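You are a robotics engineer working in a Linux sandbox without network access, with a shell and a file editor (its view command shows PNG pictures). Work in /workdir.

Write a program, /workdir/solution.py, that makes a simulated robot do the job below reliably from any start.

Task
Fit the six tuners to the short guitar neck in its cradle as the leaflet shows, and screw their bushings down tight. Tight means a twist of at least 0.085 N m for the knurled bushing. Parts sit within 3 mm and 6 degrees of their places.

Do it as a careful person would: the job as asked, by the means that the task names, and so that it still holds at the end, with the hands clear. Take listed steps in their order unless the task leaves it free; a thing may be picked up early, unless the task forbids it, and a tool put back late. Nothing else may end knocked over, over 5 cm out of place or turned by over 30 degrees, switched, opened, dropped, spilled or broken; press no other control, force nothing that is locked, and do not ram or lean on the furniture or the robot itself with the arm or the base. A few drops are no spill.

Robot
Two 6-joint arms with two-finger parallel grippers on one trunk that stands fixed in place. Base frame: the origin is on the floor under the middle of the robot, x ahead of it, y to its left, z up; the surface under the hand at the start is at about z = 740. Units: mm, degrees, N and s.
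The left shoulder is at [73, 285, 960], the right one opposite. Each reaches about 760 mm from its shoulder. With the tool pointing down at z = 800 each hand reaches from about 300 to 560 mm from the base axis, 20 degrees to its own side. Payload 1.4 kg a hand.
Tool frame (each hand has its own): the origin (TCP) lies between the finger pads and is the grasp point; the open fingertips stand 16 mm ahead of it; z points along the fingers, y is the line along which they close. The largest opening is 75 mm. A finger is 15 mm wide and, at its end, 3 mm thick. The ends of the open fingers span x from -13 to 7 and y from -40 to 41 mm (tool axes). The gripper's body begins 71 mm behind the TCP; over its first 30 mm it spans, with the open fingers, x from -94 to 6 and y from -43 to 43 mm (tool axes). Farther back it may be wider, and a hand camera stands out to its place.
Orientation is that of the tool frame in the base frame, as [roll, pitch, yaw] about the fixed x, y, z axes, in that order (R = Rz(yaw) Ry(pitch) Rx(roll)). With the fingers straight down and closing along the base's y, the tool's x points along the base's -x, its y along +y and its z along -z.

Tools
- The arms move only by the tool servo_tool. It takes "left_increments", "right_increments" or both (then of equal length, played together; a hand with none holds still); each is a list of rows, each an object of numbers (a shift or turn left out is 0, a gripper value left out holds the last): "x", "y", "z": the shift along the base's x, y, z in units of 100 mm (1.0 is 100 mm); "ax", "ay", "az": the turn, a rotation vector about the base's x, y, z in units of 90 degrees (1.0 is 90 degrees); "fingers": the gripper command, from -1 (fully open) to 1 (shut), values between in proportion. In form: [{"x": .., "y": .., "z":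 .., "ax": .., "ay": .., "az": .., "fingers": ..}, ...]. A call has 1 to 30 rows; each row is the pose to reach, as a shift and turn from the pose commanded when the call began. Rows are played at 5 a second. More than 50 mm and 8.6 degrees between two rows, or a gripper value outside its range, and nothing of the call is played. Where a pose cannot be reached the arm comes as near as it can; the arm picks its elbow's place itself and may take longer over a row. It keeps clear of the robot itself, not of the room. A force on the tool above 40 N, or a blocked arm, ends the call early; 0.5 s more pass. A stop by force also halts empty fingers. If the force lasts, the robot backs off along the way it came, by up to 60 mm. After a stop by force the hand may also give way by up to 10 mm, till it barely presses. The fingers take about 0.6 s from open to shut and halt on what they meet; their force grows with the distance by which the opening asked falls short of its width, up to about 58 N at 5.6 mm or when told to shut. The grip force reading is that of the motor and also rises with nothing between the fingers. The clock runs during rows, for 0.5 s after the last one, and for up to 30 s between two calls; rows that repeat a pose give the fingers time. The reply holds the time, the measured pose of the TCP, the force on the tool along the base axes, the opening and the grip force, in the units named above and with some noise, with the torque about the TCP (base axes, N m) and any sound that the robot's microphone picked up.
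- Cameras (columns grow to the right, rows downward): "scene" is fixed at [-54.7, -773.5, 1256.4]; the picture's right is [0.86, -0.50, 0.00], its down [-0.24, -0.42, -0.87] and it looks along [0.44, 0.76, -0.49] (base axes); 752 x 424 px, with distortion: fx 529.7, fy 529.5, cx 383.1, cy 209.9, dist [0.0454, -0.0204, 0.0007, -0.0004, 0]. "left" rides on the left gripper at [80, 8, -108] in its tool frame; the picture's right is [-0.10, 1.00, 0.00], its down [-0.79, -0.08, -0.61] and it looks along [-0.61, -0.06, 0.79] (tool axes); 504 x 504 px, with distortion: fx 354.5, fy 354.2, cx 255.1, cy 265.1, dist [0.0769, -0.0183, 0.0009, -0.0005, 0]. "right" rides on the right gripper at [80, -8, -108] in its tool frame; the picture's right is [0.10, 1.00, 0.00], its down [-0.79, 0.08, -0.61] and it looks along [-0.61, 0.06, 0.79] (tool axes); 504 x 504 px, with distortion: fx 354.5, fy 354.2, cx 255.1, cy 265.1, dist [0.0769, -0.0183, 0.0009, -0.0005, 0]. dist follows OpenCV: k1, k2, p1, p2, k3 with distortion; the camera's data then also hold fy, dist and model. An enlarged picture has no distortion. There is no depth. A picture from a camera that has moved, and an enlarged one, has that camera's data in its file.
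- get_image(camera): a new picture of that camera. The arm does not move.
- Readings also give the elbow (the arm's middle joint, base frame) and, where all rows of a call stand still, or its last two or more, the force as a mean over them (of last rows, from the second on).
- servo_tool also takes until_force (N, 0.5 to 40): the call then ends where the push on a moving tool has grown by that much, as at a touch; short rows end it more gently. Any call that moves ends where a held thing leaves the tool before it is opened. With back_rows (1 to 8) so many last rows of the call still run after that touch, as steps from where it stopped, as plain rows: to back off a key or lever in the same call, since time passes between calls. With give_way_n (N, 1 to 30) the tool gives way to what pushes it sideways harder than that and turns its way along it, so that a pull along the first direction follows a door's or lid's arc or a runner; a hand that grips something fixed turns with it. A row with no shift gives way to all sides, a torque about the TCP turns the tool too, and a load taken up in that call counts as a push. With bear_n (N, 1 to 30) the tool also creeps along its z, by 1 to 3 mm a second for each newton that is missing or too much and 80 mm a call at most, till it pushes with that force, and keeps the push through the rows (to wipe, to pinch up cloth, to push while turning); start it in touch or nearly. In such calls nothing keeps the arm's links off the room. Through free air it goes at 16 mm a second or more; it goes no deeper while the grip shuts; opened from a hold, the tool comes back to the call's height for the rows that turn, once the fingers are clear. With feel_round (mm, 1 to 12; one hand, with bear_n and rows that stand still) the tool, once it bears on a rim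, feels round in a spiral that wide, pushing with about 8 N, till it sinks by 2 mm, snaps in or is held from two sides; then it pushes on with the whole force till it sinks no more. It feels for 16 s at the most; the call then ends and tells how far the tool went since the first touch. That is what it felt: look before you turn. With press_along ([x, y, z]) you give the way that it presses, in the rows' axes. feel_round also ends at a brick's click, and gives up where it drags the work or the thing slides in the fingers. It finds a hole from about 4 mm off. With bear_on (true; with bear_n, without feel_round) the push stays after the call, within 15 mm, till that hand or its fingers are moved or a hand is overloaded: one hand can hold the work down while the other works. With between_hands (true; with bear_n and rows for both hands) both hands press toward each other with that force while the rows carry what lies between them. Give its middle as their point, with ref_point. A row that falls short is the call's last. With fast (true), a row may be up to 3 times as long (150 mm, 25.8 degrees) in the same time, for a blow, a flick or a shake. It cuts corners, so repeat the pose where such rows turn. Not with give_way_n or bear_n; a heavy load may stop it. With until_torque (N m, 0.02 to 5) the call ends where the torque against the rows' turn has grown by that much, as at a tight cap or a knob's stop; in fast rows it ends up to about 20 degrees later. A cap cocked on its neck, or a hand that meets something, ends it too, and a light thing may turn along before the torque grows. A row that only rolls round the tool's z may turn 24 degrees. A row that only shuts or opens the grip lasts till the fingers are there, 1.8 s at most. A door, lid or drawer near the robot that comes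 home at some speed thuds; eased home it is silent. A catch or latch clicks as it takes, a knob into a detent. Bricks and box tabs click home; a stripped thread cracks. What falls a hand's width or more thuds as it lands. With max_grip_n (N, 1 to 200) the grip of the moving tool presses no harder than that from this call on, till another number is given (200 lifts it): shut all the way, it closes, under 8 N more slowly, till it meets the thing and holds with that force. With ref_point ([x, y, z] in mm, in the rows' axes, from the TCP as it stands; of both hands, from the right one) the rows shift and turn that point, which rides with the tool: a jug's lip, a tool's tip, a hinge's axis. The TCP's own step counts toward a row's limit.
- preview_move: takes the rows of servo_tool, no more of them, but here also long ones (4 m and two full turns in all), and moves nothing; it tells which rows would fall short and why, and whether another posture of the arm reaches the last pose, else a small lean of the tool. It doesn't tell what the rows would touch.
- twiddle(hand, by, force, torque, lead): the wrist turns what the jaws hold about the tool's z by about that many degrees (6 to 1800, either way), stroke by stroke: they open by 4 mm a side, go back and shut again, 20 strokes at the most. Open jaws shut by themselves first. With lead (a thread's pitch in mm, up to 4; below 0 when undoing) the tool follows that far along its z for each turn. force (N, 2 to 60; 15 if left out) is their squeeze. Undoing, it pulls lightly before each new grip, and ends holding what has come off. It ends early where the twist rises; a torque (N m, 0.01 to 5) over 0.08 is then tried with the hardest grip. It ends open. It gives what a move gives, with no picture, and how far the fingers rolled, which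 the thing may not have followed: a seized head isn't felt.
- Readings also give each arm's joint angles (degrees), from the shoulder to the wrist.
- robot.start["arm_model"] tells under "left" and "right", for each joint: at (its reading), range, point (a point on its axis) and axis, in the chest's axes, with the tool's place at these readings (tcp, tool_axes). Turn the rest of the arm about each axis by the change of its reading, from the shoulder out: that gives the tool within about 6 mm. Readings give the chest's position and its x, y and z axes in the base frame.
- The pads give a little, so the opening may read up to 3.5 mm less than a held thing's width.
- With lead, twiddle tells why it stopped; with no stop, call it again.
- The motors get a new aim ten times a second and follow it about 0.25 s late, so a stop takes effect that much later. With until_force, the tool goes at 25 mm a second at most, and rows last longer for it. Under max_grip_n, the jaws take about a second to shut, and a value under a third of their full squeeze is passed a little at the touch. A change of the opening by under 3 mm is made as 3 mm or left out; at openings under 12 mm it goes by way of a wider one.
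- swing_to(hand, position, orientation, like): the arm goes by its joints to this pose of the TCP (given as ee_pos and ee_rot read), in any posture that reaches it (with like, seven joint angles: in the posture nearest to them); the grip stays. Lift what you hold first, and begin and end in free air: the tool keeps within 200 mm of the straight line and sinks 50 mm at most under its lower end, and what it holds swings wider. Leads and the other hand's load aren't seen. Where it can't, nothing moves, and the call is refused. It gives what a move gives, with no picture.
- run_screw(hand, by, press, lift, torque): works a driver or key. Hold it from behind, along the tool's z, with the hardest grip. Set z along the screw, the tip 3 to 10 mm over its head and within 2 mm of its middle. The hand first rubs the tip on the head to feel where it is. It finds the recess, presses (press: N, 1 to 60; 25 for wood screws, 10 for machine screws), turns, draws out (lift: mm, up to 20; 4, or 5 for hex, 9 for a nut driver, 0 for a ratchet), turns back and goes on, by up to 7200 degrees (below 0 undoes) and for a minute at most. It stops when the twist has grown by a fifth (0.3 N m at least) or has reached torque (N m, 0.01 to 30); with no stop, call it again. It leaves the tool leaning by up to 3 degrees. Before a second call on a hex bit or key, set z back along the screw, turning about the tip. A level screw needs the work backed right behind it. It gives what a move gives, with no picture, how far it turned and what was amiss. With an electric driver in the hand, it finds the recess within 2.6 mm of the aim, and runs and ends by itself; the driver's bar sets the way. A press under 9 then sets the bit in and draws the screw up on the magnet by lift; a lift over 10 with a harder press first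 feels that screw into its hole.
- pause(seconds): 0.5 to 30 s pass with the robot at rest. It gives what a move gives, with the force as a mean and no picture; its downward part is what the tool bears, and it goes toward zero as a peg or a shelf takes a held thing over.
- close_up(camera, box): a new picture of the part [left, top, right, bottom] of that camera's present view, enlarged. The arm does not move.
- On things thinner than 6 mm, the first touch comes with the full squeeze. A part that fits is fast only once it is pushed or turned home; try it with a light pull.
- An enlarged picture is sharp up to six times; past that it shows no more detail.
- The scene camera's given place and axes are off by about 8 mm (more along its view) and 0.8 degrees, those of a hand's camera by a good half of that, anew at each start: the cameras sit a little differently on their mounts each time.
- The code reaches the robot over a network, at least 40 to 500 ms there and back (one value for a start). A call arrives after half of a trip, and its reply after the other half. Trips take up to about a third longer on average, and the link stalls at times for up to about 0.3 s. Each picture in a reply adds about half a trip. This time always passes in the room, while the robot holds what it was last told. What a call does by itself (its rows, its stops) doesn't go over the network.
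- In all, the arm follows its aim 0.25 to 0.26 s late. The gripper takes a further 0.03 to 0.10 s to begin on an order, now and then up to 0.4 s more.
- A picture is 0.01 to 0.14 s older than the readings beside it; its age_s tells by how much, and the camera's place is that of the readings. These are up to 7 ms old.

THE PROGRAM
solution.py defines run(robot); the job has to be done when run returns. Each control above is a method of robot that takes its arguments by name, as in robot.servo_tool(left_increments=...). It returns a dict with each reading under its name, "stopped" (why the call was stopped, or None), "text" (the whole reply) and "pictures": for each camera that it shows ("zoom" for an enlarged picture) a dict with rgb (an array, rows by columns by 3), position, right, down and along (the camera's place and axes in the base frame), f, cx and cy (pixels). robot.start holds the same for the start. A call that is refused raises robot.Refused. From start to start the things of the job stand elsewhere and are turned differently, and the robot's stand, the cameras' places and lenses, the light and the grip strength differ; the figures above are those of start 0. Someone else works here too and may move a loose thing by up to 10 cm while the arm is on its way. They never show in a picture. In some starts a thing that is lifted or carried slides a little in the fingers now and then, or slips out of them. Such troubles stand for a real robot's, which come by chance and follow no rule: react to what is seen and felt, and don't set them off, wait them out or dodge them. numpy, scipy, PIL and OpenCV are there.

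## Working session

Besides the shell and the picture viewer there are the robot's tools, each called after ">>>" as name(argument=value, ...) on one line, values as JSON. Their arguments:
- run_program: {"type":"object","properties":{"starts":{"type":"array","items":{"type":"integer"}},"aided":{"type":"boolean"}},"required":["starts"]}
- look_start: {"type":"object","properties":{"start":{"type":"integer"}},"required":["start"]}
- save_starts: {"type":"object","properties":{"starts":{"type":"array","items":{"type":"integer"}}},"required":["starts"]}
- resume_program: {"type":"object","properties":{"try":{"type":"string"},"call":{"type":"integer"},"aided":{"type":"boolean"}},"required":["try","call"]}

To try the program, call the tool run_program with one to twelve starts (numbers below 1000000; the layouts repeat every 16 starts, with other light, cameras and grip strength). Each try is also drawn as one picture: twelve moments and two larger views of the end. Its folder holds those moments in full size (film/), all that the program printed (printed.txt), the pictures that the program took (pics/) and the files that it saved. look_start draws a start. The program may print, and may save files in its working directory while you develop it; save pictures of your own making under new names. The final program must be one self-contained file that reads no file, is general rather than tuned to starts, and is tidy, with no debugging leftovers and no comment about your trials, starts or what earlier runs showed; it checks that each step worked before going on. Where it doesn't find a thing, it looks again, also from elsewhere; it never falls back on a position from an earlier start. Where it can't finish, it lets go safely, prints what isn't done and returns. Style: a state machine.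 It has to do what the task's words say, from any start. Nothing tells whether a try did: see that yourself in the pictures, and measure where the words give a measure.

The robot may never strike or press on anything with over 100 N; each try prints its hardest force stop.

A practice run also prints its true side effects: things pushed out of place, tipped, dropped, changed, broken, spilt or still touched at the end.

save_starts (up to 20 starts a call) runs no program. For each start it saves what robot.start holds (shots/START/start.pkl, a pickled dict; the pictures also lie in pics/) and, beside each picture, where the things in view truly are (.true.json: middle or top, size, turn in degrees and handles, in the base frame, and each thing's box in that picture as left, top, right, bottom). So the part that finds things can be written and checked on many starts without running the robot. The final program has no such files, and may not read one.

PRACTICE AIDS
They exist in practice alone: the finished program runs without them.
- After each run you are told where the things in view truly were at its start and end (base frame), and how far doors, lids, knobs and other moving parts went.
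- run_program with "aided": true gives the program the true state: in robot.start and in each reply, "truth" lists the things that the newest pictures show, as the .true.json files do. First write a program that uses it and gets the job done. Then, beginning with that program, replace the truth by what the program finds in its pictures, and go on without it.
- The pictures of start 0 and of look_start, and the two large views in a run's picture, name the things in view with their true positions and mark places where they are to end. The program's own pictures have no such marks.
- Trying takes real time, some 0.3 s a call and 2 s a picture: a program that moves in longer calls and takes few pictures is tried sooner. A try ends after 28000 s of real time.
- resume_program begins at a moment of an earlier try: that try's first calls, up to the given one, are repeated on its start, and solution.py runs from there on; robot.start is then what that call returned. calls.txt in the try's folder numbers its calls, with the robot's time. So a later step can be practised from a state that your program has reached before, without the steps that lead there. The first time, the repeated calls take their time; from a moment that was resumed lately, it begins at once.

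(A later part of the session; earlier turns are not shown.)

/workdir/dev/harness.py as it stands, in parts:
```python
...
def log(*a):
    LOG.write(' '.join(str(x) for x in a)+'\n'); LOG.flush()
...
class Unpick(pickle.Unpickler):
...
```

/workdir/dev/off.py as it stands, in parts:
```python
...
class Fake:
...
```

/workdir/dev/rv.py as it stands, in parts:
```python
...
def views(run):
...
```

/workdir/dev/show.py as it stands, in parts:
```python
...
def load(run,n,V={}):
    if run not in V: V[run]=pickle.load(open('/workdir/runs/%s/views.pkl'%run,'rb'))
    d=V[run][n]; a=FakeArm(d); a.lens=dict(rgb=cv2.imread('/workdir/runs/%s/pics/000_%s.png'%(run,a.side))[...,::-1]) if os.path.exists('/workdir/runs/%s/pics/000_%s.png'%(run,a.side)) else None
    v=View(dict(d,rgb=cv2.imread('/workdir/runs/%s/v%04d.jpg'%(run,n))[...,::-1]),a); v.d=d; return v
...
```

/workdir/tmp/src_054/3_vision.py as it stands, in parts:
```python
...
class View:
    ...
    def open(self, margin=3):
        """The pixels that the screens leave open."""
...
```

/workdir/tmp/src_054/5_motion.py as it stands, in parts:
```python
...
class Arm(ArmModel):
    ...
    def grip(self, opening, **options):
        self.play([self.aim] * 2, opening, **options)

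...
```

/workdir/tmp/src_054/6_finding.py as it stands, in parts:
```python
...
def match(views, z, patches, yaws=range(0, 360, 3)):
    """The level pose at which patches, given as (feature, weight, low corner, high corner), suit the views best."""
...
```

```bash
cd /workdir; sed -n '/== SCREW \[691/,$p' runs/054_start30/log.txt | sed 's/servo_tool stopped=stopped in//; s/(right hand).*//' | cut -c1-150 | head -150
```

```text
== SCREW [691 t=1192 real=2521 pics=218]
  strokes right 235 lean 0 q3min 84
  check_bushing 7 v218  [ 393.7 -106.4  792. ] t0.2 b0 | bush[393, -105, 798] y0 t0
    turn True q6 110 lag 1.05 err [0.4 2.1 0.8] F [ 0.9  1.4 -0.2] M [ 0.07 -0.07  0.08]
    turn True q6 109 lag 1.50 err [-0.   2.9  0.3] F [ 3.9  1.1 -0.3] M [ 0.04 -0.06  0.06]
    turn True q6 109 lag 1.65 err [-0.   2.1  0.7] F [ 2.5  0.3 -0.1] M [ 0.06 -0.06  0.04]
   [710]  row 8 
    turn False q6 12 lag 0.00 err [0. 0. 0.] F [-6.4 -1.9  0. ] M [-0.04 -0.06 -0.15]
   [711]  row 5 
    turn False q6 13 lag 0.00 err [0. 0. 0.] F [ 0.2  0.4 -0.1] M [-0.09 -0.09 -0.06]
  check_bushing 5 v219  [ 393.  -105.7  789.9] t0.0 b0 | bush[393, -105, 796] y-96 t0
PRINT Trouble in SCREW: a bushing did not come all the way down
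== RECOVER [715 t=1239 real=2607 pics=220]
== INSPECT [717 t=1242 real=2609 pics=220]
  track NECK True v220 N0.82 [ 417.9 -105.2  789.4] t0.1 b0 moved [ 1.8 -0.5 -0.6 -0.1 -0.   0. ]
  track NECK True v220 N0.82 [ 417.8 -105.2  789.6] t0.0 b0 moved [-0.1 -0.  -0.1 -0.   0.   0. ]
  check_bushing 5 v220 N0.82 [ 393.5 -105.   789.6] t0.2 b0 | bush[393, -105, 796] y-96 t0
  check_bushing 7 v220 N0.82 [441.5 -63.5 791.6] t0.3 b0 | bush[441, -63, 798] y-67 t0
== SCREW [719 t=1244 real=2613 pics=221]
  strokes right 235 lean 5 q3min 66
  check_bushing 7 v221  [442.9 -64.6 791.6] t0.2 b0 | bush[441, -63, 798] y-67 t0
   [726]  row 10 
    turn False q6 32 lag 0.00 err [0. 0. 0.] F [-7.6 -2.8 -0.5] M [-0.16  0.   -0.07]
    turn True q6 44 lag 5.07 err [-0.1  0.6 -0.9] F [4.7 3.7 0.5] M [ 0.07 -0.06  0.13]
    turn True q6 108 lag 5.96 err [-1.   1.1 -1.1] F [ 4.5  2.9 -0.9] M [ 0.15 -0.09  0.17]
   [732]  row 10 
    turn False q6 43 lag 0.00 err [0. 0. 0.] F [-5.9 -1.7  0.4] M [-0.17 -0.02 -0.05]
    turn True q6 59 lag 5.25 err [-0.1 -0.2 -0.7] F [2.3 2.5 0. ] M [-0.1  -0.02  0.1 ]
    turn True q6 108 lag 5.58 err [-0.9  0.5 -0.9] F [5.5 4.  0.3] M [ 0.09 -0.05  0.1 ]
    turn True q6 108 lag 5.59 err [-0.8  1.3 -0.3] F [ 4.   3.2 -0.3] M [ 0.05 -0.13  0.05]
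    turn True q6 108 lag 5.22 err [-0.3  1.3  0.2] F [4.9 3.4 0.1] M [ 0.   -0.13  0.08]
    turn True q6 109 lag 4.96 err [-1.3  1.9 -0.6] F [ 4.2  5.  -1. ] M [ 0.   -0.16  0.03]
    turn True q6 109 lag 4.43 err [-0.4  1.3  0.1] F [3.9 3.5 0. ] M [ 0.01 -0.11  0.03]
    turn True q6 110 lag 3.70 err [-1.1  1.7  0.8] F [ 4.1  2.8 -0.8] M [-0.02 -0.13  0.05]
    turn True q6 110 lag 3.26 err [-0.8  1.6 -0.4] F [ 4.   3.8 -0.5] M [ 0.23 -0.16  0.12]
    turn True q6 111 lag 2.42 err [-0.4  1.7 -0.5] F [ 4.3  3.9 -0.1] M [ 0.01 -0.11  0.04]
   [767]  row 26 
    turn False q6 10 lag 0.00 err [0. 0. 0.] F [-0.2  1.2  1.5] M [-0.13  0.02 -0.06]
   [768]  row 3 
    turn False q6 12 lag 0.00 err [0. 0. 0.] F [-6.2 -2.5  0.7] M [-0.13  0.   -0.18]
  check_bushing 1 v222  [441.6 -61.9 785.6] t0.0 b0 | bush[441, -63, 792] y-85 t0
== SCREW [772 t=1378 real=2875 pics=223]
  strokes right 115 lean 0 q3min 84
  check_bushing 5 v223  [ 393.4 -104.6  789.6] t0.2 b0 | bush[393, -105, 796] y-96 t0
    turn True q6 110 lag 1.43 err [-0.9  0.2  0.9] F [2.1 1.1 1.1] M [ 0.02 -0.06  0.07]
    turn True q6 109 lag 2.16 err [-0.5 -0.1  0. ] F [3.2 1.  1.2] M [-0.03 -0.09  0.06]
    turn True q6 109 lag 1.86 err [-0.7 -0.6  0.1] F [-0.6 -0.4  0.7] M [-0.01 -0.01  0.05]
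    turn True q6 109 lag 2.01 err [-0.7 -0.  -0.3] F [3.  1.6 1.1] M [ 0.   -0.07  0.04]
    turn True q6 109 lag 2.22 err [-0.7 -0.6  0.6] F [3.3 0.8 1.3] M [-0.01 -0.05  0.07]
    turn True q6 109 lag 2.00 err [-0.7 -0.5 -0.2] F [ 3.4  0.3 -0.1] M [ 0.01 -0.05  0.08]
    turn True q6 109 lag 2.09 err [-0.6 -1.  -0.4] F [ 1.   1.4 -0.1] M [-0.06 -0.06  0.06]
    turn True q6 110 lag 1.68 err [-0.7 -0.6 -0.1] F [3.6 2.1 1.3] M [-0.03 -0.04  0.06]
    turn True q6 109 lag 1.86 err [-0.7 -0.4  0.1] F [4.3 1.4 0.8] M [-0.02 -0.08  0.04]
    turn True q6 110 lag 1.66 err [-0.7 -0.4  1.1] F [2.7 0.2 3.5] M [-0.08 -0.04  0.05]
    turn True q6 110 lag 1.20 err [-0.4 -1.1  0.2] F [3.2 0.7 0.4] M [ 0.   -0.11  0.02]
    turn True q6 110 lag 1.80 err [-0.4 -0.7 -0.3] F [ 3.1  1.2 -0.3] M [-0.05 -0.14  0.06]
   [827]  row 10 
    turn False q6 47 lag 0.00 err [0. 0. 0.] F [0.5 1.3 0.4] M [ 0.16 -0.02 -0.08]
   [828]  row 4 
    turn False q6 50 lag 0.00 err [0. 0. 0.] F [-2.5 -0.2 -0.1] M [-0.01  0.16 -0.12]
  check_bushing 1 v224  [ 393.  -104.6  785.6] t0.1 b0 | bush[393, -105, 792] y-15 t0
== INSPECT [832 t=1488 real=3057 pics=225]
  track NECK True v225 N0.79 [ 418.2 -105.1  789.6] t0.2 b-0 moved [ 0.4  0.1 -0.   0.1 -0.1 -0.3]
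  track NECK True v225 N0.79 [ 418.2 -104.9  789.7] t0.0 b-0 moved [-0.   0.2  0.   0.  -0.  -0. ]
== FINISH [834 t=1490 real=3060 pics=226]
END [834 t=1490 real=3060 pics=226]
```

```bash
cd /workdir; python3 - <<'EOF'
import pickle,glob,numpy as np
for r in sorted(glob.glob('/workdir/runs/054_*')):
    V=pickle.load(open(r+'/views.pkl','rb')); T=V[-1]['truth']; print(r[-7:],[(t.get('yaw'),t.get('tilt')) for t in T if 'sealed' in t['name']],[(t['yaw']) for t in T if 'neck' in t['name']])
print(T[0])
EOF
for s in 18 22 27; do echo $s; grep "sink.*False\|^== SE[AT]\|destination" runs/054_start$s/log.txt | awk '/destination/{d=$0} /^==/{h=$2 " " $3} /sink/{c[h " " d]++} END{for(k in c) print c[k],k}' | cut -c1-150; done
```

```text
start18 [(85.0, 0), (-95.0, 0), (-95.0, 0), (-95.0, 0), (85.0, 0), (86.0, 0)] [-90.0, -91.0]
start20 [(-94.0, 0), (-94.0, 0), (-94.0, 0), (87.0, 0), (86.0, 0), (87.0, 0)] [-90.0, -90.0]
start21 [(-94.0, 0), (86.0, 0), (86.0, 0), (-94.0, 0), (-94.0, 0), (86.0, 0)] [-90.0, -90.0]
start22 [(86.0, 0), (-94.0, 0), (86.0, 0), (-94.0, 0), (-94.0, 0), (86.0, 0)] [-90.0, -90.0]
start23 [(-94.0, 0), (87.0, 0), (86.0, 0), (-94.0, 0), (-93.0, 0), (86.0, 0)] [-90.0, -90.0]
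start25 [(86.0, 0), (-94.0, 0), (-94.0, 0), (-94.0, 0), (86.0, 0), (86.0, 0)] [-90.0, -90.0]
start26 [(86.0, 0), (86.0, 0), (86.0, 0), (-94.0, 0), (-94.0, 0), (-94.0, 0)] [-90.0, -90.0]
start27 [(89.0, 0), (-95.0, 0), (-94.0, 0), (88.0, 0), (-94.0, 0), (86.0, 0)] [-90.0, -90.0]
start28 [(-94.0, 0), (88.0, 0), (-94.0, 0), (-94.0, 0), (86.0, 0), (86.0, 0)] [-90.0, -90.0]
start29 [(90.0, 0), (-90.0, 0), (-89.0, 0), (89.0, 0), (-89.0, 0), (90.0, 0)] [-90.0, -90.0]
start30 [(88.0, 0), (-94.0, 0), (-94.0, 0), (-94.0, 0), (86.0, 0), (86.0, 0)] [-90.0, -90.0]
start31 [(88.0, 0), (87.0, 0), (-93.0, 0), (-94.0, 0), (86.0, 0), (-94.0, 0)] [-90.0, -90.0]
{'name': 'short guitar neck', 'centre': [367.0, 162.0, 790.0], 'size': [596.0, 75.0, 26.0], 'yaw': -90.0, 'tilt': 0, 'foot_top_z': [777.0, 803.0]}
18
6 SET_BUSHING [657   destination [441.6  87.6 797.1] t0.0 b-75 q [ 33.  57.  68.  43. -28. 107.]
11 SET_BUSHING [569   destination [441.6  87.6 797.1] t0.0 b-60 q [ 33.  61.  57.  52. -25.  90.]
1 SET_BUSHING [508   destination [441.6  45.6 797.1] t0.0 b-75 q [ 32.  58.  60.  61. -15. 105.]
22
2 SET_BUSHING [617   destination [440.4 138.2 796.7] t0.0 b-60 q [-27.  46.  78.  55.  -1.  33.]
8 SET_BUSHING [534   destination [440.6  96.2 796.7] t0.0 b-90 q [-43.  59.  61.  69. -26.  43.]
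1 SET_BUSHING [495   destination [392.6  96.1 796.7] t0.0 b-60 q [ 41.  59.  54.  65. -11. 103.]
2 SET_BUSHING [454   destination [392.7  54.1 796.7] t0.0 b-45 q [41. 58. 56. 68.  1. 88.]
27
3 SET_BUSHING [491   destination [ 390.7 -106.4  796.9] t0.0 b-90 q [ 13.  28. 119.  26. -26. 104.]
1 SET_BUSHING [397   destination [ 390.8 -148.4  796.9] t0.0 b-90 q [ 18.  27. 109.  44.   0. 107.]
1 SET_BUSHING [457   destination [ 438.7 -106.2  796.9] t0.0 b-30 q [23. 46. 77. 56.  0. 52.]
5 SET_BUSHING [582   destination [438.6 -64.2 796.9] t0.0 b-60 q [26. 46. 78. 56. -0. 85.]
1 SET_BUSHING [365   destination [ 438.8 -148.2  796.9] t0.0 b-75 q [16. 38. 92. 51. -1. 90.]
```

```bash
cd /workdir; grep -n "SET_BUSHING" runs/054_start18/log.txt | tail -4;  sed -n '/== SET_BUSHING \[657/,/== FETCH\|== SCREW/p' runs/054_start18/log.txt | cut -c1-200 | head -70
```

```text
399:== SET_BUSHING [542 t=981 real=1816 pics=216]
420:== SET_BUSHING [569 t=1022 real=1872 pics=226]
506:PRINT Trouble in SET_BUSHING: the bushing has slid in the fingers
511:== SET_BUSHING [657 t=1124 real=2066 pics=263]
== SET_BUSHING [657 t=1124 real=2066 pics=263]
  hold v263 B0.86 w12.6 offset [-7.  -0.8 18.2] change [ 0.  -0.   0.  -0.1  0.2 -0.1] at [439.9  86.5 829.1] t0.3 b-75 | bush[440, 86, 835] y-148 t5
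    local v263 B0.86 N0.63 [ 0.1  1.3  0.2  0.  -0.   0.2]
  hold v264 B0.89 w12.6 offset [-7.1 -0.7 18.2] change [-0.1  0.  -0.  -0.1 -0.6 -0.1] at [442.7  89.6 820.7] t0.7 b-75 | bush[442, 90, 827] y-148 t5
    local v264 B0.89 N0.62 [ 0.2  0.6  0.1 -0.  -0.   0.1]
  hold v265 B0.88 w12.6 offset [-7.2 -0.7 18.2] change [-0.   0.  -0.  -0.2 -0.2 -0.1] at [441.5  88.  810.1] t0.2 b-75 | bush[440, 89, 816] y-148 t5
    local v265 B0.88 N0.60 [ 1.3 -0.3 -0.   0.  -0.  -0.2]
  sink 3.5 False lag [-1.2  0.2  2.7] F [-5.28 -3.46  3.22] before 0.4
  hold v266 B0.89 w12.6 offset [-7.2 -0.7 18.2] change [-0.   0.   0.  -0.2 -0.  -0.1] at [441.7  88.2 804.7] t0.9 b-75 | bush[441, 89, 812] y-148 t6
    local v266 B0.89 N0.56 [ 0.4 -0.1 -0.  -0.   0.  -0. ]
  hold v267 B0.89 w12.6 offset [-6.9 -0.7 17.8] change [ 0.   0.   0.  -0.1 -0.  -0.1] at [443.1  88.  818. ] t0.2 b-75 | bush[443, 87, 823] y-148 t6
    local v267 B0.89 N0.52 [-0.3  1.3 -0.   0.   0.  -0.1]
  hold v268 B0.87 w12.6 offset [-7.  -0.6 17.8] change [-0.1  0.  -0.  -0.2 -0.2 -0.1] at [440.2  88.5 809.1] t0.3 b-75 | bush[440, 88, 815] y-148 t6
    local v268 B0.87 N0.60 [-0.4  0.9 -0.   0.  -0.  -0. ]
  sink 3.5 False lag [1.6 1.9 2.8] F [-3.66 -2.94  4.08] before 1.6
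  hold v269 B0.89 w12.6 offset [-6.9 -0.6 17.8] change [ 0.   0.   0.  -0.2  0.3 -0.1] at [442.8  91.  804.9] t0.7 b-75 | bush[443, 91, 812] y-148 t6
    local v269 B0.89 N0.56 [-0.2  0.3  0.1 -0.  -0.   0.2]
  hold v270 B0.89 w12.6 offset [-6.8 -0.6 17.5] change [-0.   0.   0.  -0.1 -0.3 -0.1] at [442.2  88.8 817.4] t0.5 b-75 | bush[442, 88, 823] y-148 t5
    local v270 B0.89 N0.52 [-0.2  1.4 -0.   0.   0.  -0.1]
  hold v271 B0.88 w12.6 offset [-6.8 -0.6 17.5] change [-0.   0.1  0.  -0.1  0.1 -0.1] at [441.   87.9 809.4] t0.3 b-75 | bush[440, 88, 815] y-148 t5
    local v271 B0.88 N0.57 [ 0.7  0.2  0.1  0.  -0.   0.1]
  sink 3.5 False lag [-2.7  1.2  2.7] F [-5.21 -4.3   4.73] before 0.5
  hold v272 B0.86 w12.6 offset [-6.8 -0.6 17.6] change [ 0.   0.   0.  -0.2  0.2 -0.1] at [439.3  89.6 804.9] t1.4 b-75 | bush[440, 89, 812] y-148 t7
    local v272 B0.86 N0.48 [-1.4  1.1  0.   0.   0.  -0.1]
  hold v273 B0.88 w12.6 offset [-6.6 -0.5 17.3] change [-0.   0.   0.  -0.2 -0.  -0.1] at [439.9  88.6 819.7] t0.5 b-75 | bush[439, 88, 825] y-148 t5
    local v273 B0.88 N0.56 [ 0.6  0.7  0.2  0.  -0.   0.2]
  hold v274 B0.88 w12.6 offset [-6.7 -0.5 17.3] change [-0.1  0.  -0.  -0.1 -0.3 -0.1] at [442.2  88.5 811.9] t0.5 b-75 | bush[441, 89, 817] y-148 t5
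    local v274 B0.88 N0.51 [ 0.6  0.1  0.   0.   0.  -0.3]
  sink 3.5 False lag [0.5 1.8 4.1] F [-1.05 -1.09  3.76] before 1.1
  hold v275 B0.88 w12.6 offset [-6.5 -0.5 17.4] change [ 0.1  0.1  0.1 -0.2  0.7 -0.1] at [443.1  90.2 805.9] t1.5 b-75 | bush[443, 90, 812] y-148 t6
    local v275 B0.88 N0.55 [-0.2  0.4 -0.1  0.   0.  -0.1]
  hold v276 B0.87 w12.6 offset [-7.1 -0.4 18. ] change [-0.1  0.  -0.  -0.1 -0.3 -0.1] at [442.8  88.1 819. ] t0.5 b-75 | bush[442, 88, 825] y-148 t5
    local v276 B0.87 N0.58 [-0.2  1.2  0.1  0.  -0.  -0.1]
  hold v277 B0.87 w12.6 offset [-7.2 -0.3 18. ] change [-0.1  0.1 -0.1 -0.2 -0.5 -0.1] at [440.7  88.  809.2] t0.7 b-75 | bush[440, 88, 815] y-148 t5
    local v277 B0.87 N0.54 [ 0.2  0.5 -0.1  0.   0.  -0.2]
  sink 3.5 False lag [-1.7  1.4  3.5] F [-0.26 -1.05  3.95] before 1.6
  hold v278 B0.86 w12.6 offset [-7.3 -0.2 17.9] change [-0.1  0.1 -0.1 -0.3 -0.6 -0.2] at [439.4  89.9 805.3] t0.5 b-75 | bush[439, 90, 812] y-148 t7
    local v278 B0.86 N0.51 [-0.6  0.8 -0.1  0.   0.  -0.1]
  hold v279 B0.86 w12.6 offset [-7.5 -0.1 18.1] change [-0.   0.1 -0.  -0.3 -0.2 -0.2] at [442.2  89.3 820.9] t0.6 b-75 | bush[441, 89, 827] y-148 t6
    local v279 B0.86 N0.60 [ 0.6  1.   0.1  0.  -0.  -0.1]
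  hold v280 B0.87 w12.6 offset [-7.4 -0.1 18.2] change [ 0.   0.1  0.  -0.3 -0.  -0.2] at [440.7  88.5 809.7] t0.4 b-75 | bush[439, 89, 816] y-148 t6
    local v280 B0.87 N0.56 [ 0.8 -0.1 -0.3 -0.  -0.  -0.3]
  sink 3.5 True lag [0.  1.6 2.6] F [-3.57 -2.12  3.78] before 1.2
  sink 7.5 False lag [-0.8  2.7  5.7] F [ 0.13 -1.31  5.8 ] before 1.2
  hold v281 B0.88 w12.6 offset [-7.3 -0.1 18.3] change [ 0.2 -0.1  0.1  0.   1.   0. ] at [441.8  91.4 803.9] t2.7 b-75 | bush[442, 91, 812] y-148 t8
    local v281 B0.88 N0.61 [-1.1  0.4 -0.1 -0.  -0.   0. ]
  hold v282 B0.83 w12.6 offset [-6.4 -0.2 17.4] change [ 0.2  0.   0.2 -0.   1.3 -0. ] at [440.2  89.9 818.7] t1.4 b-75 | bush[440, 89, 823] y-148 t5
    local v282 B0.83 N0.59 [ 0.   1.4  0.1  0.  -0.  -0.1]
  hold v283 B0.82 w12.6 offset [-6.5 -0.2 17.3] change [-0.2 -0.  -0.1 -0.1 -0.8 -0.1] at [443.   88.8 809.8] t0.7 b-75 | bush[443, 88, 815] y-148 t4
    local v283 B0.82 N0.62 [-0.1  1.2 -0.   0.  -0.  -0. ]
  sink 3.5 True lag [-0.6 -0.9 -0.2] F [-0.55 -0.49  1.64] before 1.5
  sink 7.5 True lag [-0.2 -1.5 -2.9] F [ 0.18 -0.33  1.61] before 1.5
  check_bushing 5 v284  [442.9  87.  790.1] t0.1 b0 | bush[441, 87, 798] y-148 t0
== SCREW [712 t=1187 real=2183 pics=285]
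```

```bash
cd /workdir/dev; python3 show.py 054_start18 265,277 both; sed -n '/== FETCH \[5[5-6]/,/== SET_BUSHING \[569/p' ../runs/054_start18/log.txt | cut -c1-200 | tail -22;  sed -n '420,432p' ../runs/054_start18/log.txt | cut -c1-200
```

```text
265 [('BUSHING', np.float64(0.88), array([441.5,  88. , 810.1]), 0), ('NECK', np.float64(0.6), array([418.9,  45.3, 790. ]), 0), ('NECK', np.float64(0.6), array([418.9,  45.3, 790. ]), 0), ('POST', np.float64(0.0), array([443. ,  87.2, 764.9]), 0)]
277 [('BUSHING', np.float64(0.87), array([440.7,  88. , 809.2]), 1), ('NECK', np.float64(0.54), array([417.8,  46. , 789.9]), 0), ('NECK', np.float64(0.54), array([417.8,  46. , 789.9]), 0), ('POST', np.float64(0.0), array([441.9,  87.9, 764.8]), 0)]
== FETCH [554 t=995 real=1840 pics=220]
  examine [520. -98. 755.] v221 B0.16 T0.14 -> nothing
  stock v220 right parts 12 dropped []
  sight True v222 B0.92 [620.4 -95.6 739.3] t0.9 b1 moved [-0.2 -0.2  2.2] | bush[620, -97, 746] y-178 t0
  take cost 8.8 right w 13 [618.1 -97.  758.5] t154.0 b80 q [ 11.  71.  52.  40. -18. 113.]
  track BUSHING True v223 B0.93 [620.6 -96.  739.5] t0.8 b1 moved [ 0.2 -0.4  0.1  0.   0.   0. ]
  track BUSHING True v224 B0.93 [620.2 -95.7 739.6] t0.8 b1 moved [-0.4  0.3  0.1 -0.   0.   0. ]
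  took w12.9 [567 t=1018 real=1867 pics=225]
== CARRY [567 t=1018 real=1867 pics=225]
  hold v225 B0.91 w12.9 offset [-5.9 -1.8 18.4] change [  0.1   0.6  -0.3 -43.3 -18.7  93.6] at [607.6 -93.8 801. ] t1.6 b-105 | bush[608, -95, 806] y-178 t1
  destination [441.6  87.6 797.1] t0.0 b-60 q [ 33.  61.  57.  52. -25.  90.]
== SET_BUSHING [569 t=1022 real=1872 pics=226]
== SET_BUSHING [569 t=1022 real=1872 pics=226]
  hold v226 B0.90 w12.9 offset [-6.  -1.8 18.3] change [-0.1 -0.  -0.1 -0.1 -0.8 -0. ] at [440.4  89.6 831.8] t1.0 b-60 | bush[438, 91, 837] y-133 t2
    local v226 B0.90 N0.65 [ 2.  -0.1  0.2  0.  -0.  -0.1]
  hold v227 B0.90 w12.9 offset [-5.9 -1.8 18.4] change [ 0.1  0.   0.  -0.2  0.3 -0.1] at [445.   88.6 817.5] t0.4 b-60 | bush[443, 89, 823] y-133 t3
    local v227 B0.90 N0.67 [ 1.4 -0.4  0.3  0.  -0.  -0.1]
  hold v228 B0.89 w12.9 offset [-5.9 -1.8 18.4] change [-0.   0.   0.  -0.2  0.  -0.1] at [443.2  88.  811.3] t0.4 b-60 | bush[443, 88, 817] y-133 t3
    local v228 B0.89 N0.58 [ 0.5  1.  -0.   0.  -0.  -0. ]
  sink 3.5 False lag [ 1.1 -0.1  3.8] F [-1.43 -1.8   3.29] before 1.5
  hold v229 B0.88 w12.9 offset [-6.  -1.7 18.3] change [-0.1  0.  -0.1 -0.2 -0.6 -0.1] at [443.2  88.8 805.4] t0.7 b-60 | bush[443, 88, 812] y-133 t3
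    local v229 B0.88 N0.56 [-0.6  1.   0.   0.  -0.   0. ]
  hold v230 B0.86 w12.9 offset [-6.3 -1.7 18.4] change [-0.1  0.  -0.1 -0.2 -0.7 -0.1] at [441.4  88.2 818. ] t0.6 b-60 | bush[440, 89, 824] y-133 t3
    local v230 B0.86 N0.66 [ 1.3  0.3  0.1  0.  -0.  -0.1]
  hold v231 B0.89 w12.9 offset [-6.4 -1.7 18.3] change [-0.1  0.  -0.  -0.1 -0.6 -0.1] at [444.1  88.1 812.5] t0.8 b-60 | bush[442, 89, 818] y-133 t3
```

View /workdir/tmp/a.png

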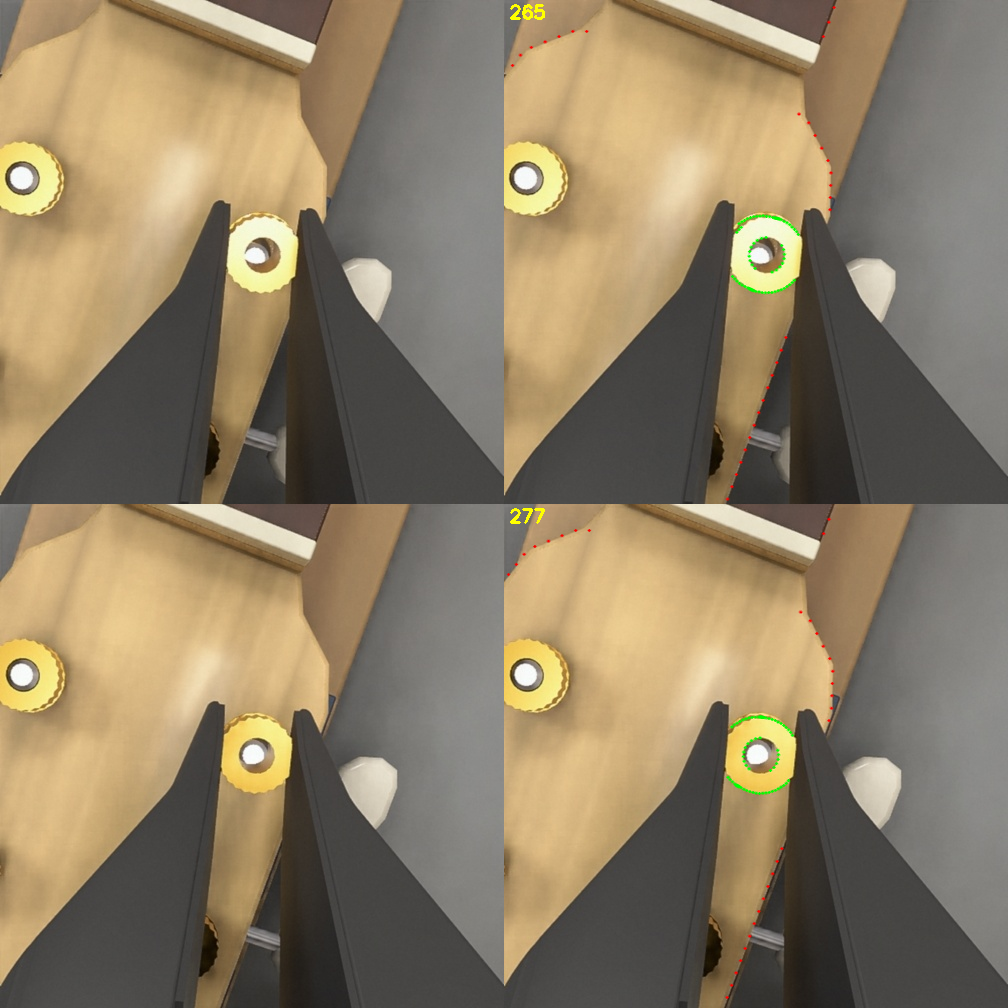

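```bash
cd /workdir; python3 - <<'EOF'
import pickle,glob,numpy as np,re
for r in sorted(glob.glob('/workdir/runs/054_*')):
    V=pickle.load(open(r+'/views.pkl','rb')); last={}
    for n,d in enumerate(V):
        for t in d['truth']:
            if t['name'] in('neck cradle','tuner board','tuner leaflet') or t['name']=='short guitar neck' and t['centre'][2]<756:
                k=(*t['centre'],t['yaw']); 
                if t['name'] in last and np.abs(np.subtract(k,last[t['name']])).max()>0.5: print(r[-7:],'v',n,'call',d['call'],t['name'],last[t['name']],k)
                last[t['name']]=k
EOF
cat > dev/a6.py <<'EOF'
from off import *
import re
rows=[]
for r in sorted(glob.glob('/workdir/runs/054_*')+glob.glob('/workdir/runs/047_*')):
    L=open(r+'/log.txt').read().split('\n== ')
    for b in L:
        m=re.match(r'(SET_BUSHING|SEAT_TUNER) \[(\d+)',b)
        if m and 'sink' in b:
            try:
                harness.SPY=Fake(); j,_=Unpick(open(r+'/states/%s_%s.pkl'%m.groups(),'rb')).load()
            except Exception as e: continue
            up=inv(j.hold.offset)[2,:3]; lean=np.degrees(np.arctan2(-up[0],-up[2]))
            rows.append((m.group(1),lean,b.count('False lag'),j.hold.arm.q[2],r[-11:],m.group(2),j.hold.arm.q[4],j.hold.grip.width))
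for k in('SET_BUSHING','SEAT_TUNER'):
    R=[x for x in rows if x[0]==k]
    for lo in range(-30,30,5):
        s=[x[2] for x in R if lo-2.5<x[1]<=lo+2.5]
        if s: print(k,lo,len(s),np.mean(s).round(2),sorted(s)[::-1][:6])
    print([x for x in R if x[2]>=3])
EOF
cd dev; python3 a6.py | sed 's/np.float64//g; s/\(\.[0-9]\)[0-9]*/\1/g'
```

```text
start18 v 148 call 367 short guitar neck (571.0, 246.0, 753.0, -90.0) (568.0, 247.0, 753.0, -90.0)
start18 v 290 call 862 neck cradle (417.0, 270.0, 765.0, -90.0) (416.0, 270.0, 765.0, -90.0)
start18 v 292 call 916 neck cradle (416.0, 270.0, 765.0, -90.0) (416.0, 271.0, 765.0, -90.0)
start18 v 294 call 966 neck cradle (416.0, 271.0, 765.0, -90.0) (415.0, 271.0, 765.0, -91.0)
start22 v 140 call 338 short guitar neck (529.0, 351.0, 753.0, -89.0) (535.0, 352.0, 753.0, -88.0)
start22 v 201 call 494 tuner board (457.0, -85.0, 749.0, -90.0) (458.0, -84.0, 749.0, -90.0)
start22 v 293 call 961 neck cradle (417.0, 320.0, 765.0, -90.0) (418.0, 320.0, 765.0, -90.0)
start26 v 254 call 596 tuner board (357.0, -135.0, 749.0, -90.0) (357.0, -134.0, 749.0, -90.0)
start31 v 216 call 525 tuner board (407.0, -235.0, 749.0, -90.0) (408.0, -235.0, 749.0, -90.0)
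SET_BUSHING -30 1 6.0 [6]
SET_BUSHING -25 6 3.8 [11, 8, 3, 1, 0, 0]
SET_BUSHING -20 5 1.2 [4, 1, 1, 0, 0]
SET_BUSHING -15 6 0.1 [1, 0, 0, 0, 0, 0]
SET_BUSHING -10 11 0.3 [2, 1, 1, 0, 0, 0]
SET_BUSHING -5 6 0.1 [1, 0, 0, 0, 0, 0]
SET_BUSHING 0 90 0.3 [5, 2, 2, 2, 2, 2]
SET_BUSHING 5 2 1.0 [2, 0]
[('SET_BUSHING', (-19.8), 4, (47.9), '/047_start6', '589', (18.0), 13), ('SET_BUSHING', (-24.6), 11, (52.6), '054_start18', '569', (-24.8), 13), ('SET_BUSHING', (-30.1), 6, (66.7), '054_start18', '657', (-27.7), 13), ('SET_BUSHING', (-25.8), 8, (57.5), '054_start22', '534', (-25.9), 13), ('SET_BUSHING', (-26.0), 3, (116.1), '054_start27', '491', (-26.0), 13), ('SET_BUSHING', (0.8), 5, (74.9), '054_start27', '582', (-1.0), 13)]
SEAT_TUNER -15 2 0.0 [0, 0]
SEAT_TUNER 0 106 0.1 [2, 2, 2, 1, 1, 1]
SEAT_TUNER 5 15 0.3 [1, 1, 1, 1, 1, 0]
SEAT_TUNER 10 7 0.4 [2, 1, 0, 0, 0, 0]
SEAT_TUNER 15 2 0.0 [0, 0]
SEAT_TUNER 20 6 0.0 [0, 0, 0, 0, 0, 0]
SEAT_TUNER 25 6 0.1 [1, 0, 0, 0, 0, 0]
[]
```

```bash
cd /workdir; sed -n '/== SCREW \[8[01]/,$p' runs/054_start18/log.txt | sed 's/servo_tool stopped=stopped in//; s/(right hand).*//;s/(left hand).*//' | cut -c1-130 | head -64; echo; for r in runs/054_*; do echo $r $(grep strokes $r/log.txt | awk '{print substr($2,1,1) $3 "/" $5 "/" $7}'); done
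```

```text
== SCREW [813 t=1465 real=2670 pics=289]
  strokes left 235 lean 0 q3min 69
  check_bushing 7 v289  [392.9  46.  792.1] t0.3 b0 | bush[392, 45, 798] y-115 t0
    turn True q6 108 lag 1.19 err [3.  0.9 0.4] F [ 2.8 -2.9  0.3] M [-0.03  0.    0.05]
    turn True q6 108 lag 1.04 err [ 3.4  0.7 -0.2] F [ 3.6 -3.5 -0.1] M [-0.02 -0.04  0.04]
    turn True q6 108 lag 0.77 err [2.7 0.3 0.3] F [ 4.1 -3.4 -0.3] M [-0.01 -0.05  0.08]
    turn True q6 108 lag 1.45 err [ 1.3 -0.7 -1. ] F [ 3.7 -2.6 -0.8] M [-0.02  0.01  0.05]
    turn True q6 108 lag 1.24 err [ 0.6 -0.8 -0.5] F [ 3.8 -3.8  0.4] M [0.   0.01 0.04]
    turn True q6 108 lag 0.92 err [ 0.6 -1.  -0.3] F [ 4.3 -2.7  0.3] M [0.05 0.01 0.04]
    turn True q6 108 lag 1.26 err [ 0.5 -1.  -0.4] F [ 0.3 -0.6  0.1] M [-0.04 -0.07  0.07]
    turn True q6 108 lag 1.41 err [ 1.6 -0.2 -0. ] F [ 3.4 -2.6  0. ] M [-0.03 -0.03  0.06]
    turn True q6 108 lag 1.27 err [ 1.1 -0.7 -0.3] F [ 3.1 -2.7  0.3] M [-0.03  0.05  0.04]
   [857]  row 29 
    turn False q6 19 lag 0.00 err [0. 0. 0.] F [-5.2  5.3  0.6] M [ 0.05  0.09 -0.04]
   [858]  row 3 
    turn False q6 22 lag 0.00 err [0. 0. 0.] F [-3.5  3.8  0.3] M [-0.06  0.08 -0.19]
  check_bushing 1 v290  [393.3  46.4 786.1] t0.1 b0 | bush[391, 45, 792] y-136 t0
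== SCREW [862 t=1595 real=2868 pics=291]
  strokes left 235 lean 5 q3min 59
  check_bushing 7 v291  [440.   46.4 792.1] t0.3 b0 | bush[440, 45, 798] y-56 t0
    turn True q6 109 lag 1.95 err [ 2.1 -1.1  0.1] F [ 5.5 -3.3 -0.3] M [-0.06 -0.06  0.03]
    turn True q6 110 lag 1.62 err [ 1.5 -0.3 -0. ] F [ 4.4 -3.1 -0.1] M [-0.03 -0.07  0.07]
    turn True q6 110 lag 1.58 err [ 0.8 -0.4 -1.2] F [ 3.8 -2.2 -0.5] M [0.   0.   0.05]
    turn True q6 110 lag 1.67 err [ 0.8 -0.4 -0.6] F [ 5.3 -4.2  0.2] M [-0.02 -0.01  0.06]
    turn True q6 109 lag 1.77 err [ 0.4 -0.9 -0.2] F [ 5.2 -4.5 -0.4] M [-0.06 -0.02  0.05]
    turn True q6 110 lag 1.57 err [ 0.7 -0.6  0.4] F [ 3.6 -3.   0.2] M [-0.02  0.01  0.06]
    turn True q6 109 lag 1.78 err [ 1.  -0.7  1.1] F [ 4.1 -3.4  0. ] M [-0.08 -0.02  0.04]
    turn True q6 110 lag 1.64 err [ 0.  -0.7 -0.5] F [ 6.9 -3.2  0.7] M [ 0.04  0.03 -0.01]
    turn True q6 110 lag 1.03 err [ 0.9 -0.4 -0.2] F [-1.5  0.8  0.3] M [-0.02  0.01  0.03]
   [906]  row 23 
    turn False q6 -9 lag 0.00 err [0. 0. 0.] F [ 2.5 -0.4  0.7] M [-0.06 -0.08 -0.05]
    turn True q6 6 lag 3.04 err [ 1.  -2.  -0.6] F [-4.6  3.3 -1. ] M [ 0.14 -0.11  0.23]
   [908]  row 23 
    turn False q6 100 lag 0.00 err [0. 0. 0.] F [-5.7  3.1  0. ] M [ 0.02  0.06 -0.02]
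   [912]  row 3 
    turn False q6 -114 lag 0.00 err [0. 0. 0.] F [ 5.  -2.9  1.3] M [ 0.12  0.2  -0.08]
  check_bushing 1 v292  [440.2  44.7 786.1] t0.1 b0 | bush[439, 46, 792] y-122 t0
== SCREW [916 t=1736 real=3071 pics=293]
  strokes left 230 lean 10 q3min 58
  check_bushing 7 v293  [440.1   5.8 792.1] t0.3 b0 | bush[440, 4, 798] y29 t0
    turn True q6 112 lag 1.49 err [ 1.6 -0.9 -1.2] F [ 6.5 -4.9 -0.3] M [-0.09 -0.02  0.05]
    turn True q6 112 lag 1.47 err [ 0.9 -1.1 -0.4] F [ 3.6 -3.   2.5] M [-0.06  0.    0.05]
    turn True q6 112 lag 1.60 err [ 1.2 -0.8 -0.5] F [ 5.6 -4.2  0.9] M [-0.09  0.02  0.05]
    turn True q6 112 lag 1.72 err [ 0.4 -1.  -0.2] F [ 3.7 -4.5  0.4] M [-0.08  0.    0.01]
    turn True q6 113 lag 0.75 err [ 0.1 -1.3 -0.6] F [ 5.  -4.  -0.5] M [-0.11 -0.03  0.06]
    turn True q6 112 lag 1.75 err [ 0.  -1.6  0. ] F [-1.   0.3  0.1] M [-0.04  0.02  0.1 ]
    turn True q6 112 lag 1.82 err [ 0.3 -1.4  0.7] F [ 3.9 -4.7  1.8] M [-0.12 -0.05  0.03]
    turn True q6 112 lag 1.54 err [-0.4 -1.  -1.4] F [ 1.1 -2.1  0. ] M [-0.06  0.01  0.06]
    turn True q6 112 lag 1.08 err [-0.6 -2.  -0.6] F [ 0.5 -1.9 -0.4] M [-0.15 -0.02  0.07]
   [961]  row 6 
    turn False q6 61 lag 0.00 err [0. 0. 0.] F [ 4.4 -2.8  1.2] M [-0.02 -0.15 -0.11]
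   [962]  row 3 
    turn False q6 62 lag 0.00 err [0. 0. 0.] F [ 1.5 -1.2  0.6] M [0.01 0.12 0.02]
  check_bushing 1 v294  [440.4   6.5 786.1] t0.1 b0 | bush[437, 4, 792] y-10 t0
== SCREW [966 t=1865 real=3258 pics=295]
  strokes left 235 lean 0 q3min 60
  check_bushing 7 v295  [438.9  88.6 792. ] t0.3 b0 | bush[438, 88, 798] y-149 t0
    turn True q6 107 lag 1.82 err [ 1.8  0.  -1.1] F [ 4.3 -2.5  0.5] M [-0.07 -0.06  0.03]
    turn True q6 108 lag 1.08 err [1.7 0.  0.3] F [ 0.3 -1.9  0.6] M [-0.05 -0.09  0.07]
    turn True q6 107 lag 1.61 err [2.3 0.1 0.3] F [ 3.2 -2.2 -0.5] M [-0.06 -0.07  0.08]
    turn True q6 108 lag 1.51 err [ 1.7 -0.  -0.3] F [ 3.2 -2.9  0.1] M [ 0.   -0.06  0.04]
    turn True q6 108 lag 1.36 err [ 0.6 -0.7 -0.4] F [ 4.5 -3.8 -0.4] M [-0.03  0.01  0.05]
    turn True q6 107 lag 1.76 err [ 0.8 -0.3  0.2] F [ 3.5 -1.8 -0.2] M [-0.01 -0.02  0.08]
    turn True q6 108 lag 1.51 err [ 0.6 -0.5 -0.4] F [ 3.6 -3.3  0.9] M [-0.06  0.01  0.07]

runs/054_start18 l235/0/79 l235/5/67 l235/0/69 l235/5/59 l230/10/58 l235/0/60
runs/054_start20 l235/0/70 l240/0/83 r240/0/82 l240/0/82 r240/0/94 l240/0/95
runs/054_start21 r230/10/66 r235/0/62 l235/5/58 l235/0/59 l235/0/68 l235/0/78
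runs/054_start22 l235/0/85 l235/5/67 l235/0/75 l235/0/67 l245/0/92 l235/0/76
runs/054_start23 r240/0/91 l235/0/72 r240/0/99 r245/0/110 r240/0/90 r240/0/102
runs/054_start25 r240/0/89 r235/0/62 l235/0/74 r235/0/75 l235/0/76 l235/0/88
runs/054_start26 l235/0/74 l240/0/85 l240/0/86 l245/0/95 l245/0/97 l245/0/106
runs/054_start27 r235/0/67 r235/0/76 r240/0/85 r235/5/67 r240/0/92 r235/0/75
runs/054_start28 l240/0/86 l240/0/94 l240/0/84 l235/0/73 l245/0/106 l240/0/96
runs/054_start29
runs/054_start30 r235/0/66 r235/0/75 r240/0/91 r235/0/74 r235/0/84 r235/5/66 r115/0/84
runs/054_start31 r235/0/87 r235/0/77 l235/0/70 r240/0/91 r235/0/65 r240/0/100
```

```bash
cd /workdir; f(){ grep -v "local\|examine\|^    turn\|check_tuner\|track TUNER True v1[3-9][0-9] C" runs/054_start$1/log.txt | grep -B$2 -A$3 PRINT | cut -c1-190; }; echo 21; f 21 3 9; echo; echo 22; f 22 8 12 | head -24; echo 23; f 23 6 7; echo 25; f 25 5 6
```

```text
21
== LAY_NECK [326 t=572 real=1280 pics=141]
  track NECK False v142 N0.25 [594.2  44.6 749.5] t0.8 b6 moved [0. 0. 0. 0. 0. 0.]
  fretboard False v142 N0.25 [594.2  44.6 749.5] t0.8 b6 moved [0. 0. 0. 0. 0. 0.] | neck[569, 258, 753] y-84 t0
PRINT Trouble in LAY_NECK: the neck is no longer where it was
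== RECOVER [331 t=588 real=1298 pics=143]
== SURVEY [333 t=592 real=1301 pics=143]
  large ['[592.3  42.9 752.7] t0.1 b6', '[ 458.5 -133.9  747.3] t0.1 b0', '[696.2 176.4 740. ] t0.0 b-7']
== INSPECT [343 t=614 real=1337 pics=147]
== LAY_NECK [345 t=625 real=1352 pics=148]
  fretboard True v149 N0.53 [594.   42.6 753.5] t0.0 b6 moved [ 1.7 -0.3  0.8  0.   0.   0.3] | neck[569, 258, 753] y-84 t0
  take cost 0.8 left w 47 [569.3 269.8 759.4] t170.0 b-84 q [  6.  70.  48.  64.  12. -91.]
  track NECK True v150 N0.78 [592.7  42.5 753.3] t0.2 b6 moved [-1.3 -0.1 -0.1 -0.1 -0.  -0.2]
  track NECK True v151 N0.78 [592.5  42.5 753.3] t0.2 b6 moved [-0.2  0.  -0.1 -0.  -0.  -0.1]

22
  sink 4.5 True lag [-0.4  1.3  0.7] F [-0.23 -0.52  1.59] before 1.1
== INSPECT [316 t=555 real=1234 pics=135]
== LAY_NECK [319 t=558 real=1245 pics=136]
  fretboard True v137 N0.68 [534.5 131.1 752.4] t0.0 b1 moved [-0.  -0.   0.1  0.   0.  -0. ] | neck[529, 351, 753] y-89 t0
  take cost 0.1 left w 47 [529.3 356.5 758.5] t170.0 b-89 q [  8.  55.  72.  50. -11. -82.]
  track NECK True v138 N0.66 [534.3 131.1 752.4] t0.0 b1 moved [-0.2 -0.  -0.  -0.  -0.   0.1]
  track NECK True v139 N0.64 [534.3 131.1 752.4] t0.0 b1 moved [-0. -0.  0.  0. -0. -0.]
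   [332] servo_tool stopped=stopped in row 6 (left hand): the held thing left the tool; the commanded pose is now the measured one | 
PRINT Trouble in LAY_NECK: the left arm was stopped: stopped in row 6 (left hand): the held thing left the tool; the commanded pose is now the measured one
== RECOVER [332 t=583 real=1273 pics=140]
== SURVEY [335 t=587 real=1276 pics=140]
  large ['[539.2 135.  753.2] t0.0 b1', '[458.9 -84.4 747.1] t0.1 b0', '[662.  205.5 740.2] t0.0 b0']
== INSPECT [345 t=607 real=1323 pics=144]
== LAY_NECK [347 t=617 real=1347 pics=145]
  fretboard True v146 N0.78 [540.3 137.9 752.2] t0.1 b2 moved [ 1.1  2.9 -1.1  0.1 -0.   0.2] | neck[535, 352, 753] y-88 t0
  take cost 0.1 left w 47 [533.8 364.8 758.6] t179.9 b92 q [ 2. 57. 71. 51. -1. 91.]
  track NECK True v147 N0.78 [540.5 138.9 750.5] t0.3 b2 moved [ 0.2  0.9 -1.7  0.1 -0.2  0. ]
  track NECK True v148 N0.77 [540.6 139.2 749.8] t0.5 b2 moved [ 0.   0.4 -0.7  0.2 -0.1 -0.1]
  took w46.7 [360 t=643 real=1423 pics=149]
  track NECK True v149 N0.82 [420.5  89.6 834.1] t0.9 b0 moved [ 1.3 -3.4  2.1 -0.6  0.3  0.1]
  track NECK True v150 N0.83 [419.3  89.7 831.8] t0.9 b0 moved [-0.6 -0.9 -0.1  0.  -0.1 -0.1]
--
  hold v236 B0.87 w12.8 offset [-7.8 -1.8 16. ] change [-0.   0.   0.  -0.1 -0.2 -0.1] at [442.2  97.2 816.7] t0.6 b-90 | bush[443, 97, 824] y-85 t12
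  hold v237 B0.88 w12.8 offset [-7.7 -1.8 16.1] change [ 0.   0.   0.  -0.1  0.1 -0.1] at [441.3  97.2 810.3] t0.2 b-90 | bush[443, 97, 818] y-84 t12
23
== FETCH [240 t=389 real=895 pics=109]
  stock v109 right parts 12 dropped []
  sight True v110 T0.75 [ 224.6 -176.8  723.7] t21.8 b48 moved [ 0.4  2.4 -1.8] | tune[227, -181, 763] y-40 t9
  take cost 10.2 right w 5 [ 220.6 -186.9  761.3] t174.7 b-130 q [ 33.  17. 142.  22.  -8. -17.]
  track TUNER True v111 T0.72 [ 225.5 -175.5  723.7] t21.5 b48 moved [ 0.8  1.2 -0.  -0.5 -0.4  0.2]
  track TUNER True v112 T0.61 [ 226.1 -175.5  723.3] t20.9 b49 moved [ 0.6 -0.  -0.3 -0.4  0.6  0.1]
PRINT Trouble in FETCH: the jaws closed on 17 mm instead of 5
== RECOVER [251 t=412 real=953 pics=113]
== INSPECT [253 t=416 real=957 pics=113]
  track TUNER True v113 C0.39 T0.92 [341.2 -53.9 764.4] t0.4 b0 moved [-0.3  0.1 -0.7 -0.3 -0.2  0.5]
  track TUNER True v113 C0.39 T0.92 [293.8 -95.6 764.7] t0.2 b-180 moved [ 0.4  0.3 -0.3  0.2 -0.   0.5]
  track TUNER True v113 C0.39 T0.92 [294.5 -53.9 764.7] t0.2 b180 moved [ 1.   0.  -0.3  0.1 -0.1 -0.1]
  track TUNER True v113 C0.39 T0.92 [341.  -95.2 764.9] t2.1 b-1 moved [-0.3  0.9 -0.1  2.   0.5 -0.4]
  track TUNER True v113 C0.39 T0.95 [341.4 -12.3 764.2] t0.7 b0 moved [-0.2 -0.2 -0.8 -0.6 -0.2  0.6]
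== FETCH [256 t=421 real=978 pics=114]
  stock v114 right parts 12 dropped []
  sight True v115 T0.75 [ 226.  -185.5  725.9] t18.5 b49 moved [-0.9 -0.9  2.2] | tune[226, -182, 763] y-41 t9
  take cost 8.7 right w 5 [ 221.4 -197.1  761.8] t157.4 b143 q [  3.  16. 155.   7. -25.  42.]
  track TUNER True v116 T0.65 [ 225.1 -187.2  725.8] t18.3 b49 moved [-0.9 -1.7 -0.1 -0.2  0.1  0.1]
  track TUNER False v117 T0.23 [ 225.1 -187.2  725.8] t18.3 b49 moved [0. 0. 0. 0. 0. 0.]
PRINT Trouble in FETCH: the fingers met something on their way down
== RECOVER [265 t=446 real=1048 pics=118]
   [266] right hand out of reach, approached as far as the arm can: row 1 (row 1: the arm can't take that pose from this posture; short by 0.0 mm and 4.0 degrees)
PRINT Trouble in RECOVER: the right arm was stopped: out of reach
== RECOVER [266 t=448 real=1050 pics=118]
== INSPECT [268 t=452 real=1052 pics=118]
  track TUNER True v118 C0.51 T0.96 [340.4 -54.5 764.1] t0.2 b0 moved [-0.8  0.1 -0.5  0.1  0.1  0.5]
  track TUNER True v118 C0.51 T0.96 [292.9 -96.7 764. ] t1.7 b180 moved [-0.  -0.2 -0.5 -1.8 -0.2 -0. ]
  track TUNER True v118 C0.51 T0.96 [293.7 -54.5 764. ] t0.1 b179 moved [ 0.5 -0.  -0.5 -0.  -0.1 -0.4]
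  track TUNER True v118 C0.52 T0.96 [340.3 -96.2 764. ] t0.1 b-0 moved [-0.6  0.4 -0.4  0.   0.1 -0. ]
  track TUNER True v118 C0.52 T0.96 [340.6 -13.  764.3] t0.2 b0 moved [-0.7 -0.3 -0.2 -0.1  0.1  0.5]
25
== CALIBRATE [0 t=0 real=0 pics=0]
== SURVEY [62 t=110 real=226 pics=31]
  large [None, '[ 406.2 -184.6  748.9] t0.0 b0', '[656.   88.8 740. ] t0.0 b4']
  large [None, '[ 406.2 -184.6  748.9] t0.0 b0', '[656.   88.8 740. ] t0.0 b4']
  large [None, '[ 406.2 -184.6  748.9] t0.0 b0', '[656.   88.8 740. ] t0.0 b4']
PRINT Trouble in SURVEY: the neck is not to be seen
== RECOVER [92 t=191 real=479 pics=43]
== SURVEY [93 t=201 real=483 pics=43]
  large [None, '[ 406.2 -184.6  748.9] t0.0 b0', '[656.   88.8 740. ] t0.0 b4']
  large ['[480.   40.3 752.1] t0.1 b-3', '[ 406.2 -184.6  748.9] t0.0 b0', '[656.   88.8 740. ] t0.0 b4']
== SEARCH [111 t=238 real=585 pics=51]
  stock v51 left parts 7 dropped []
```

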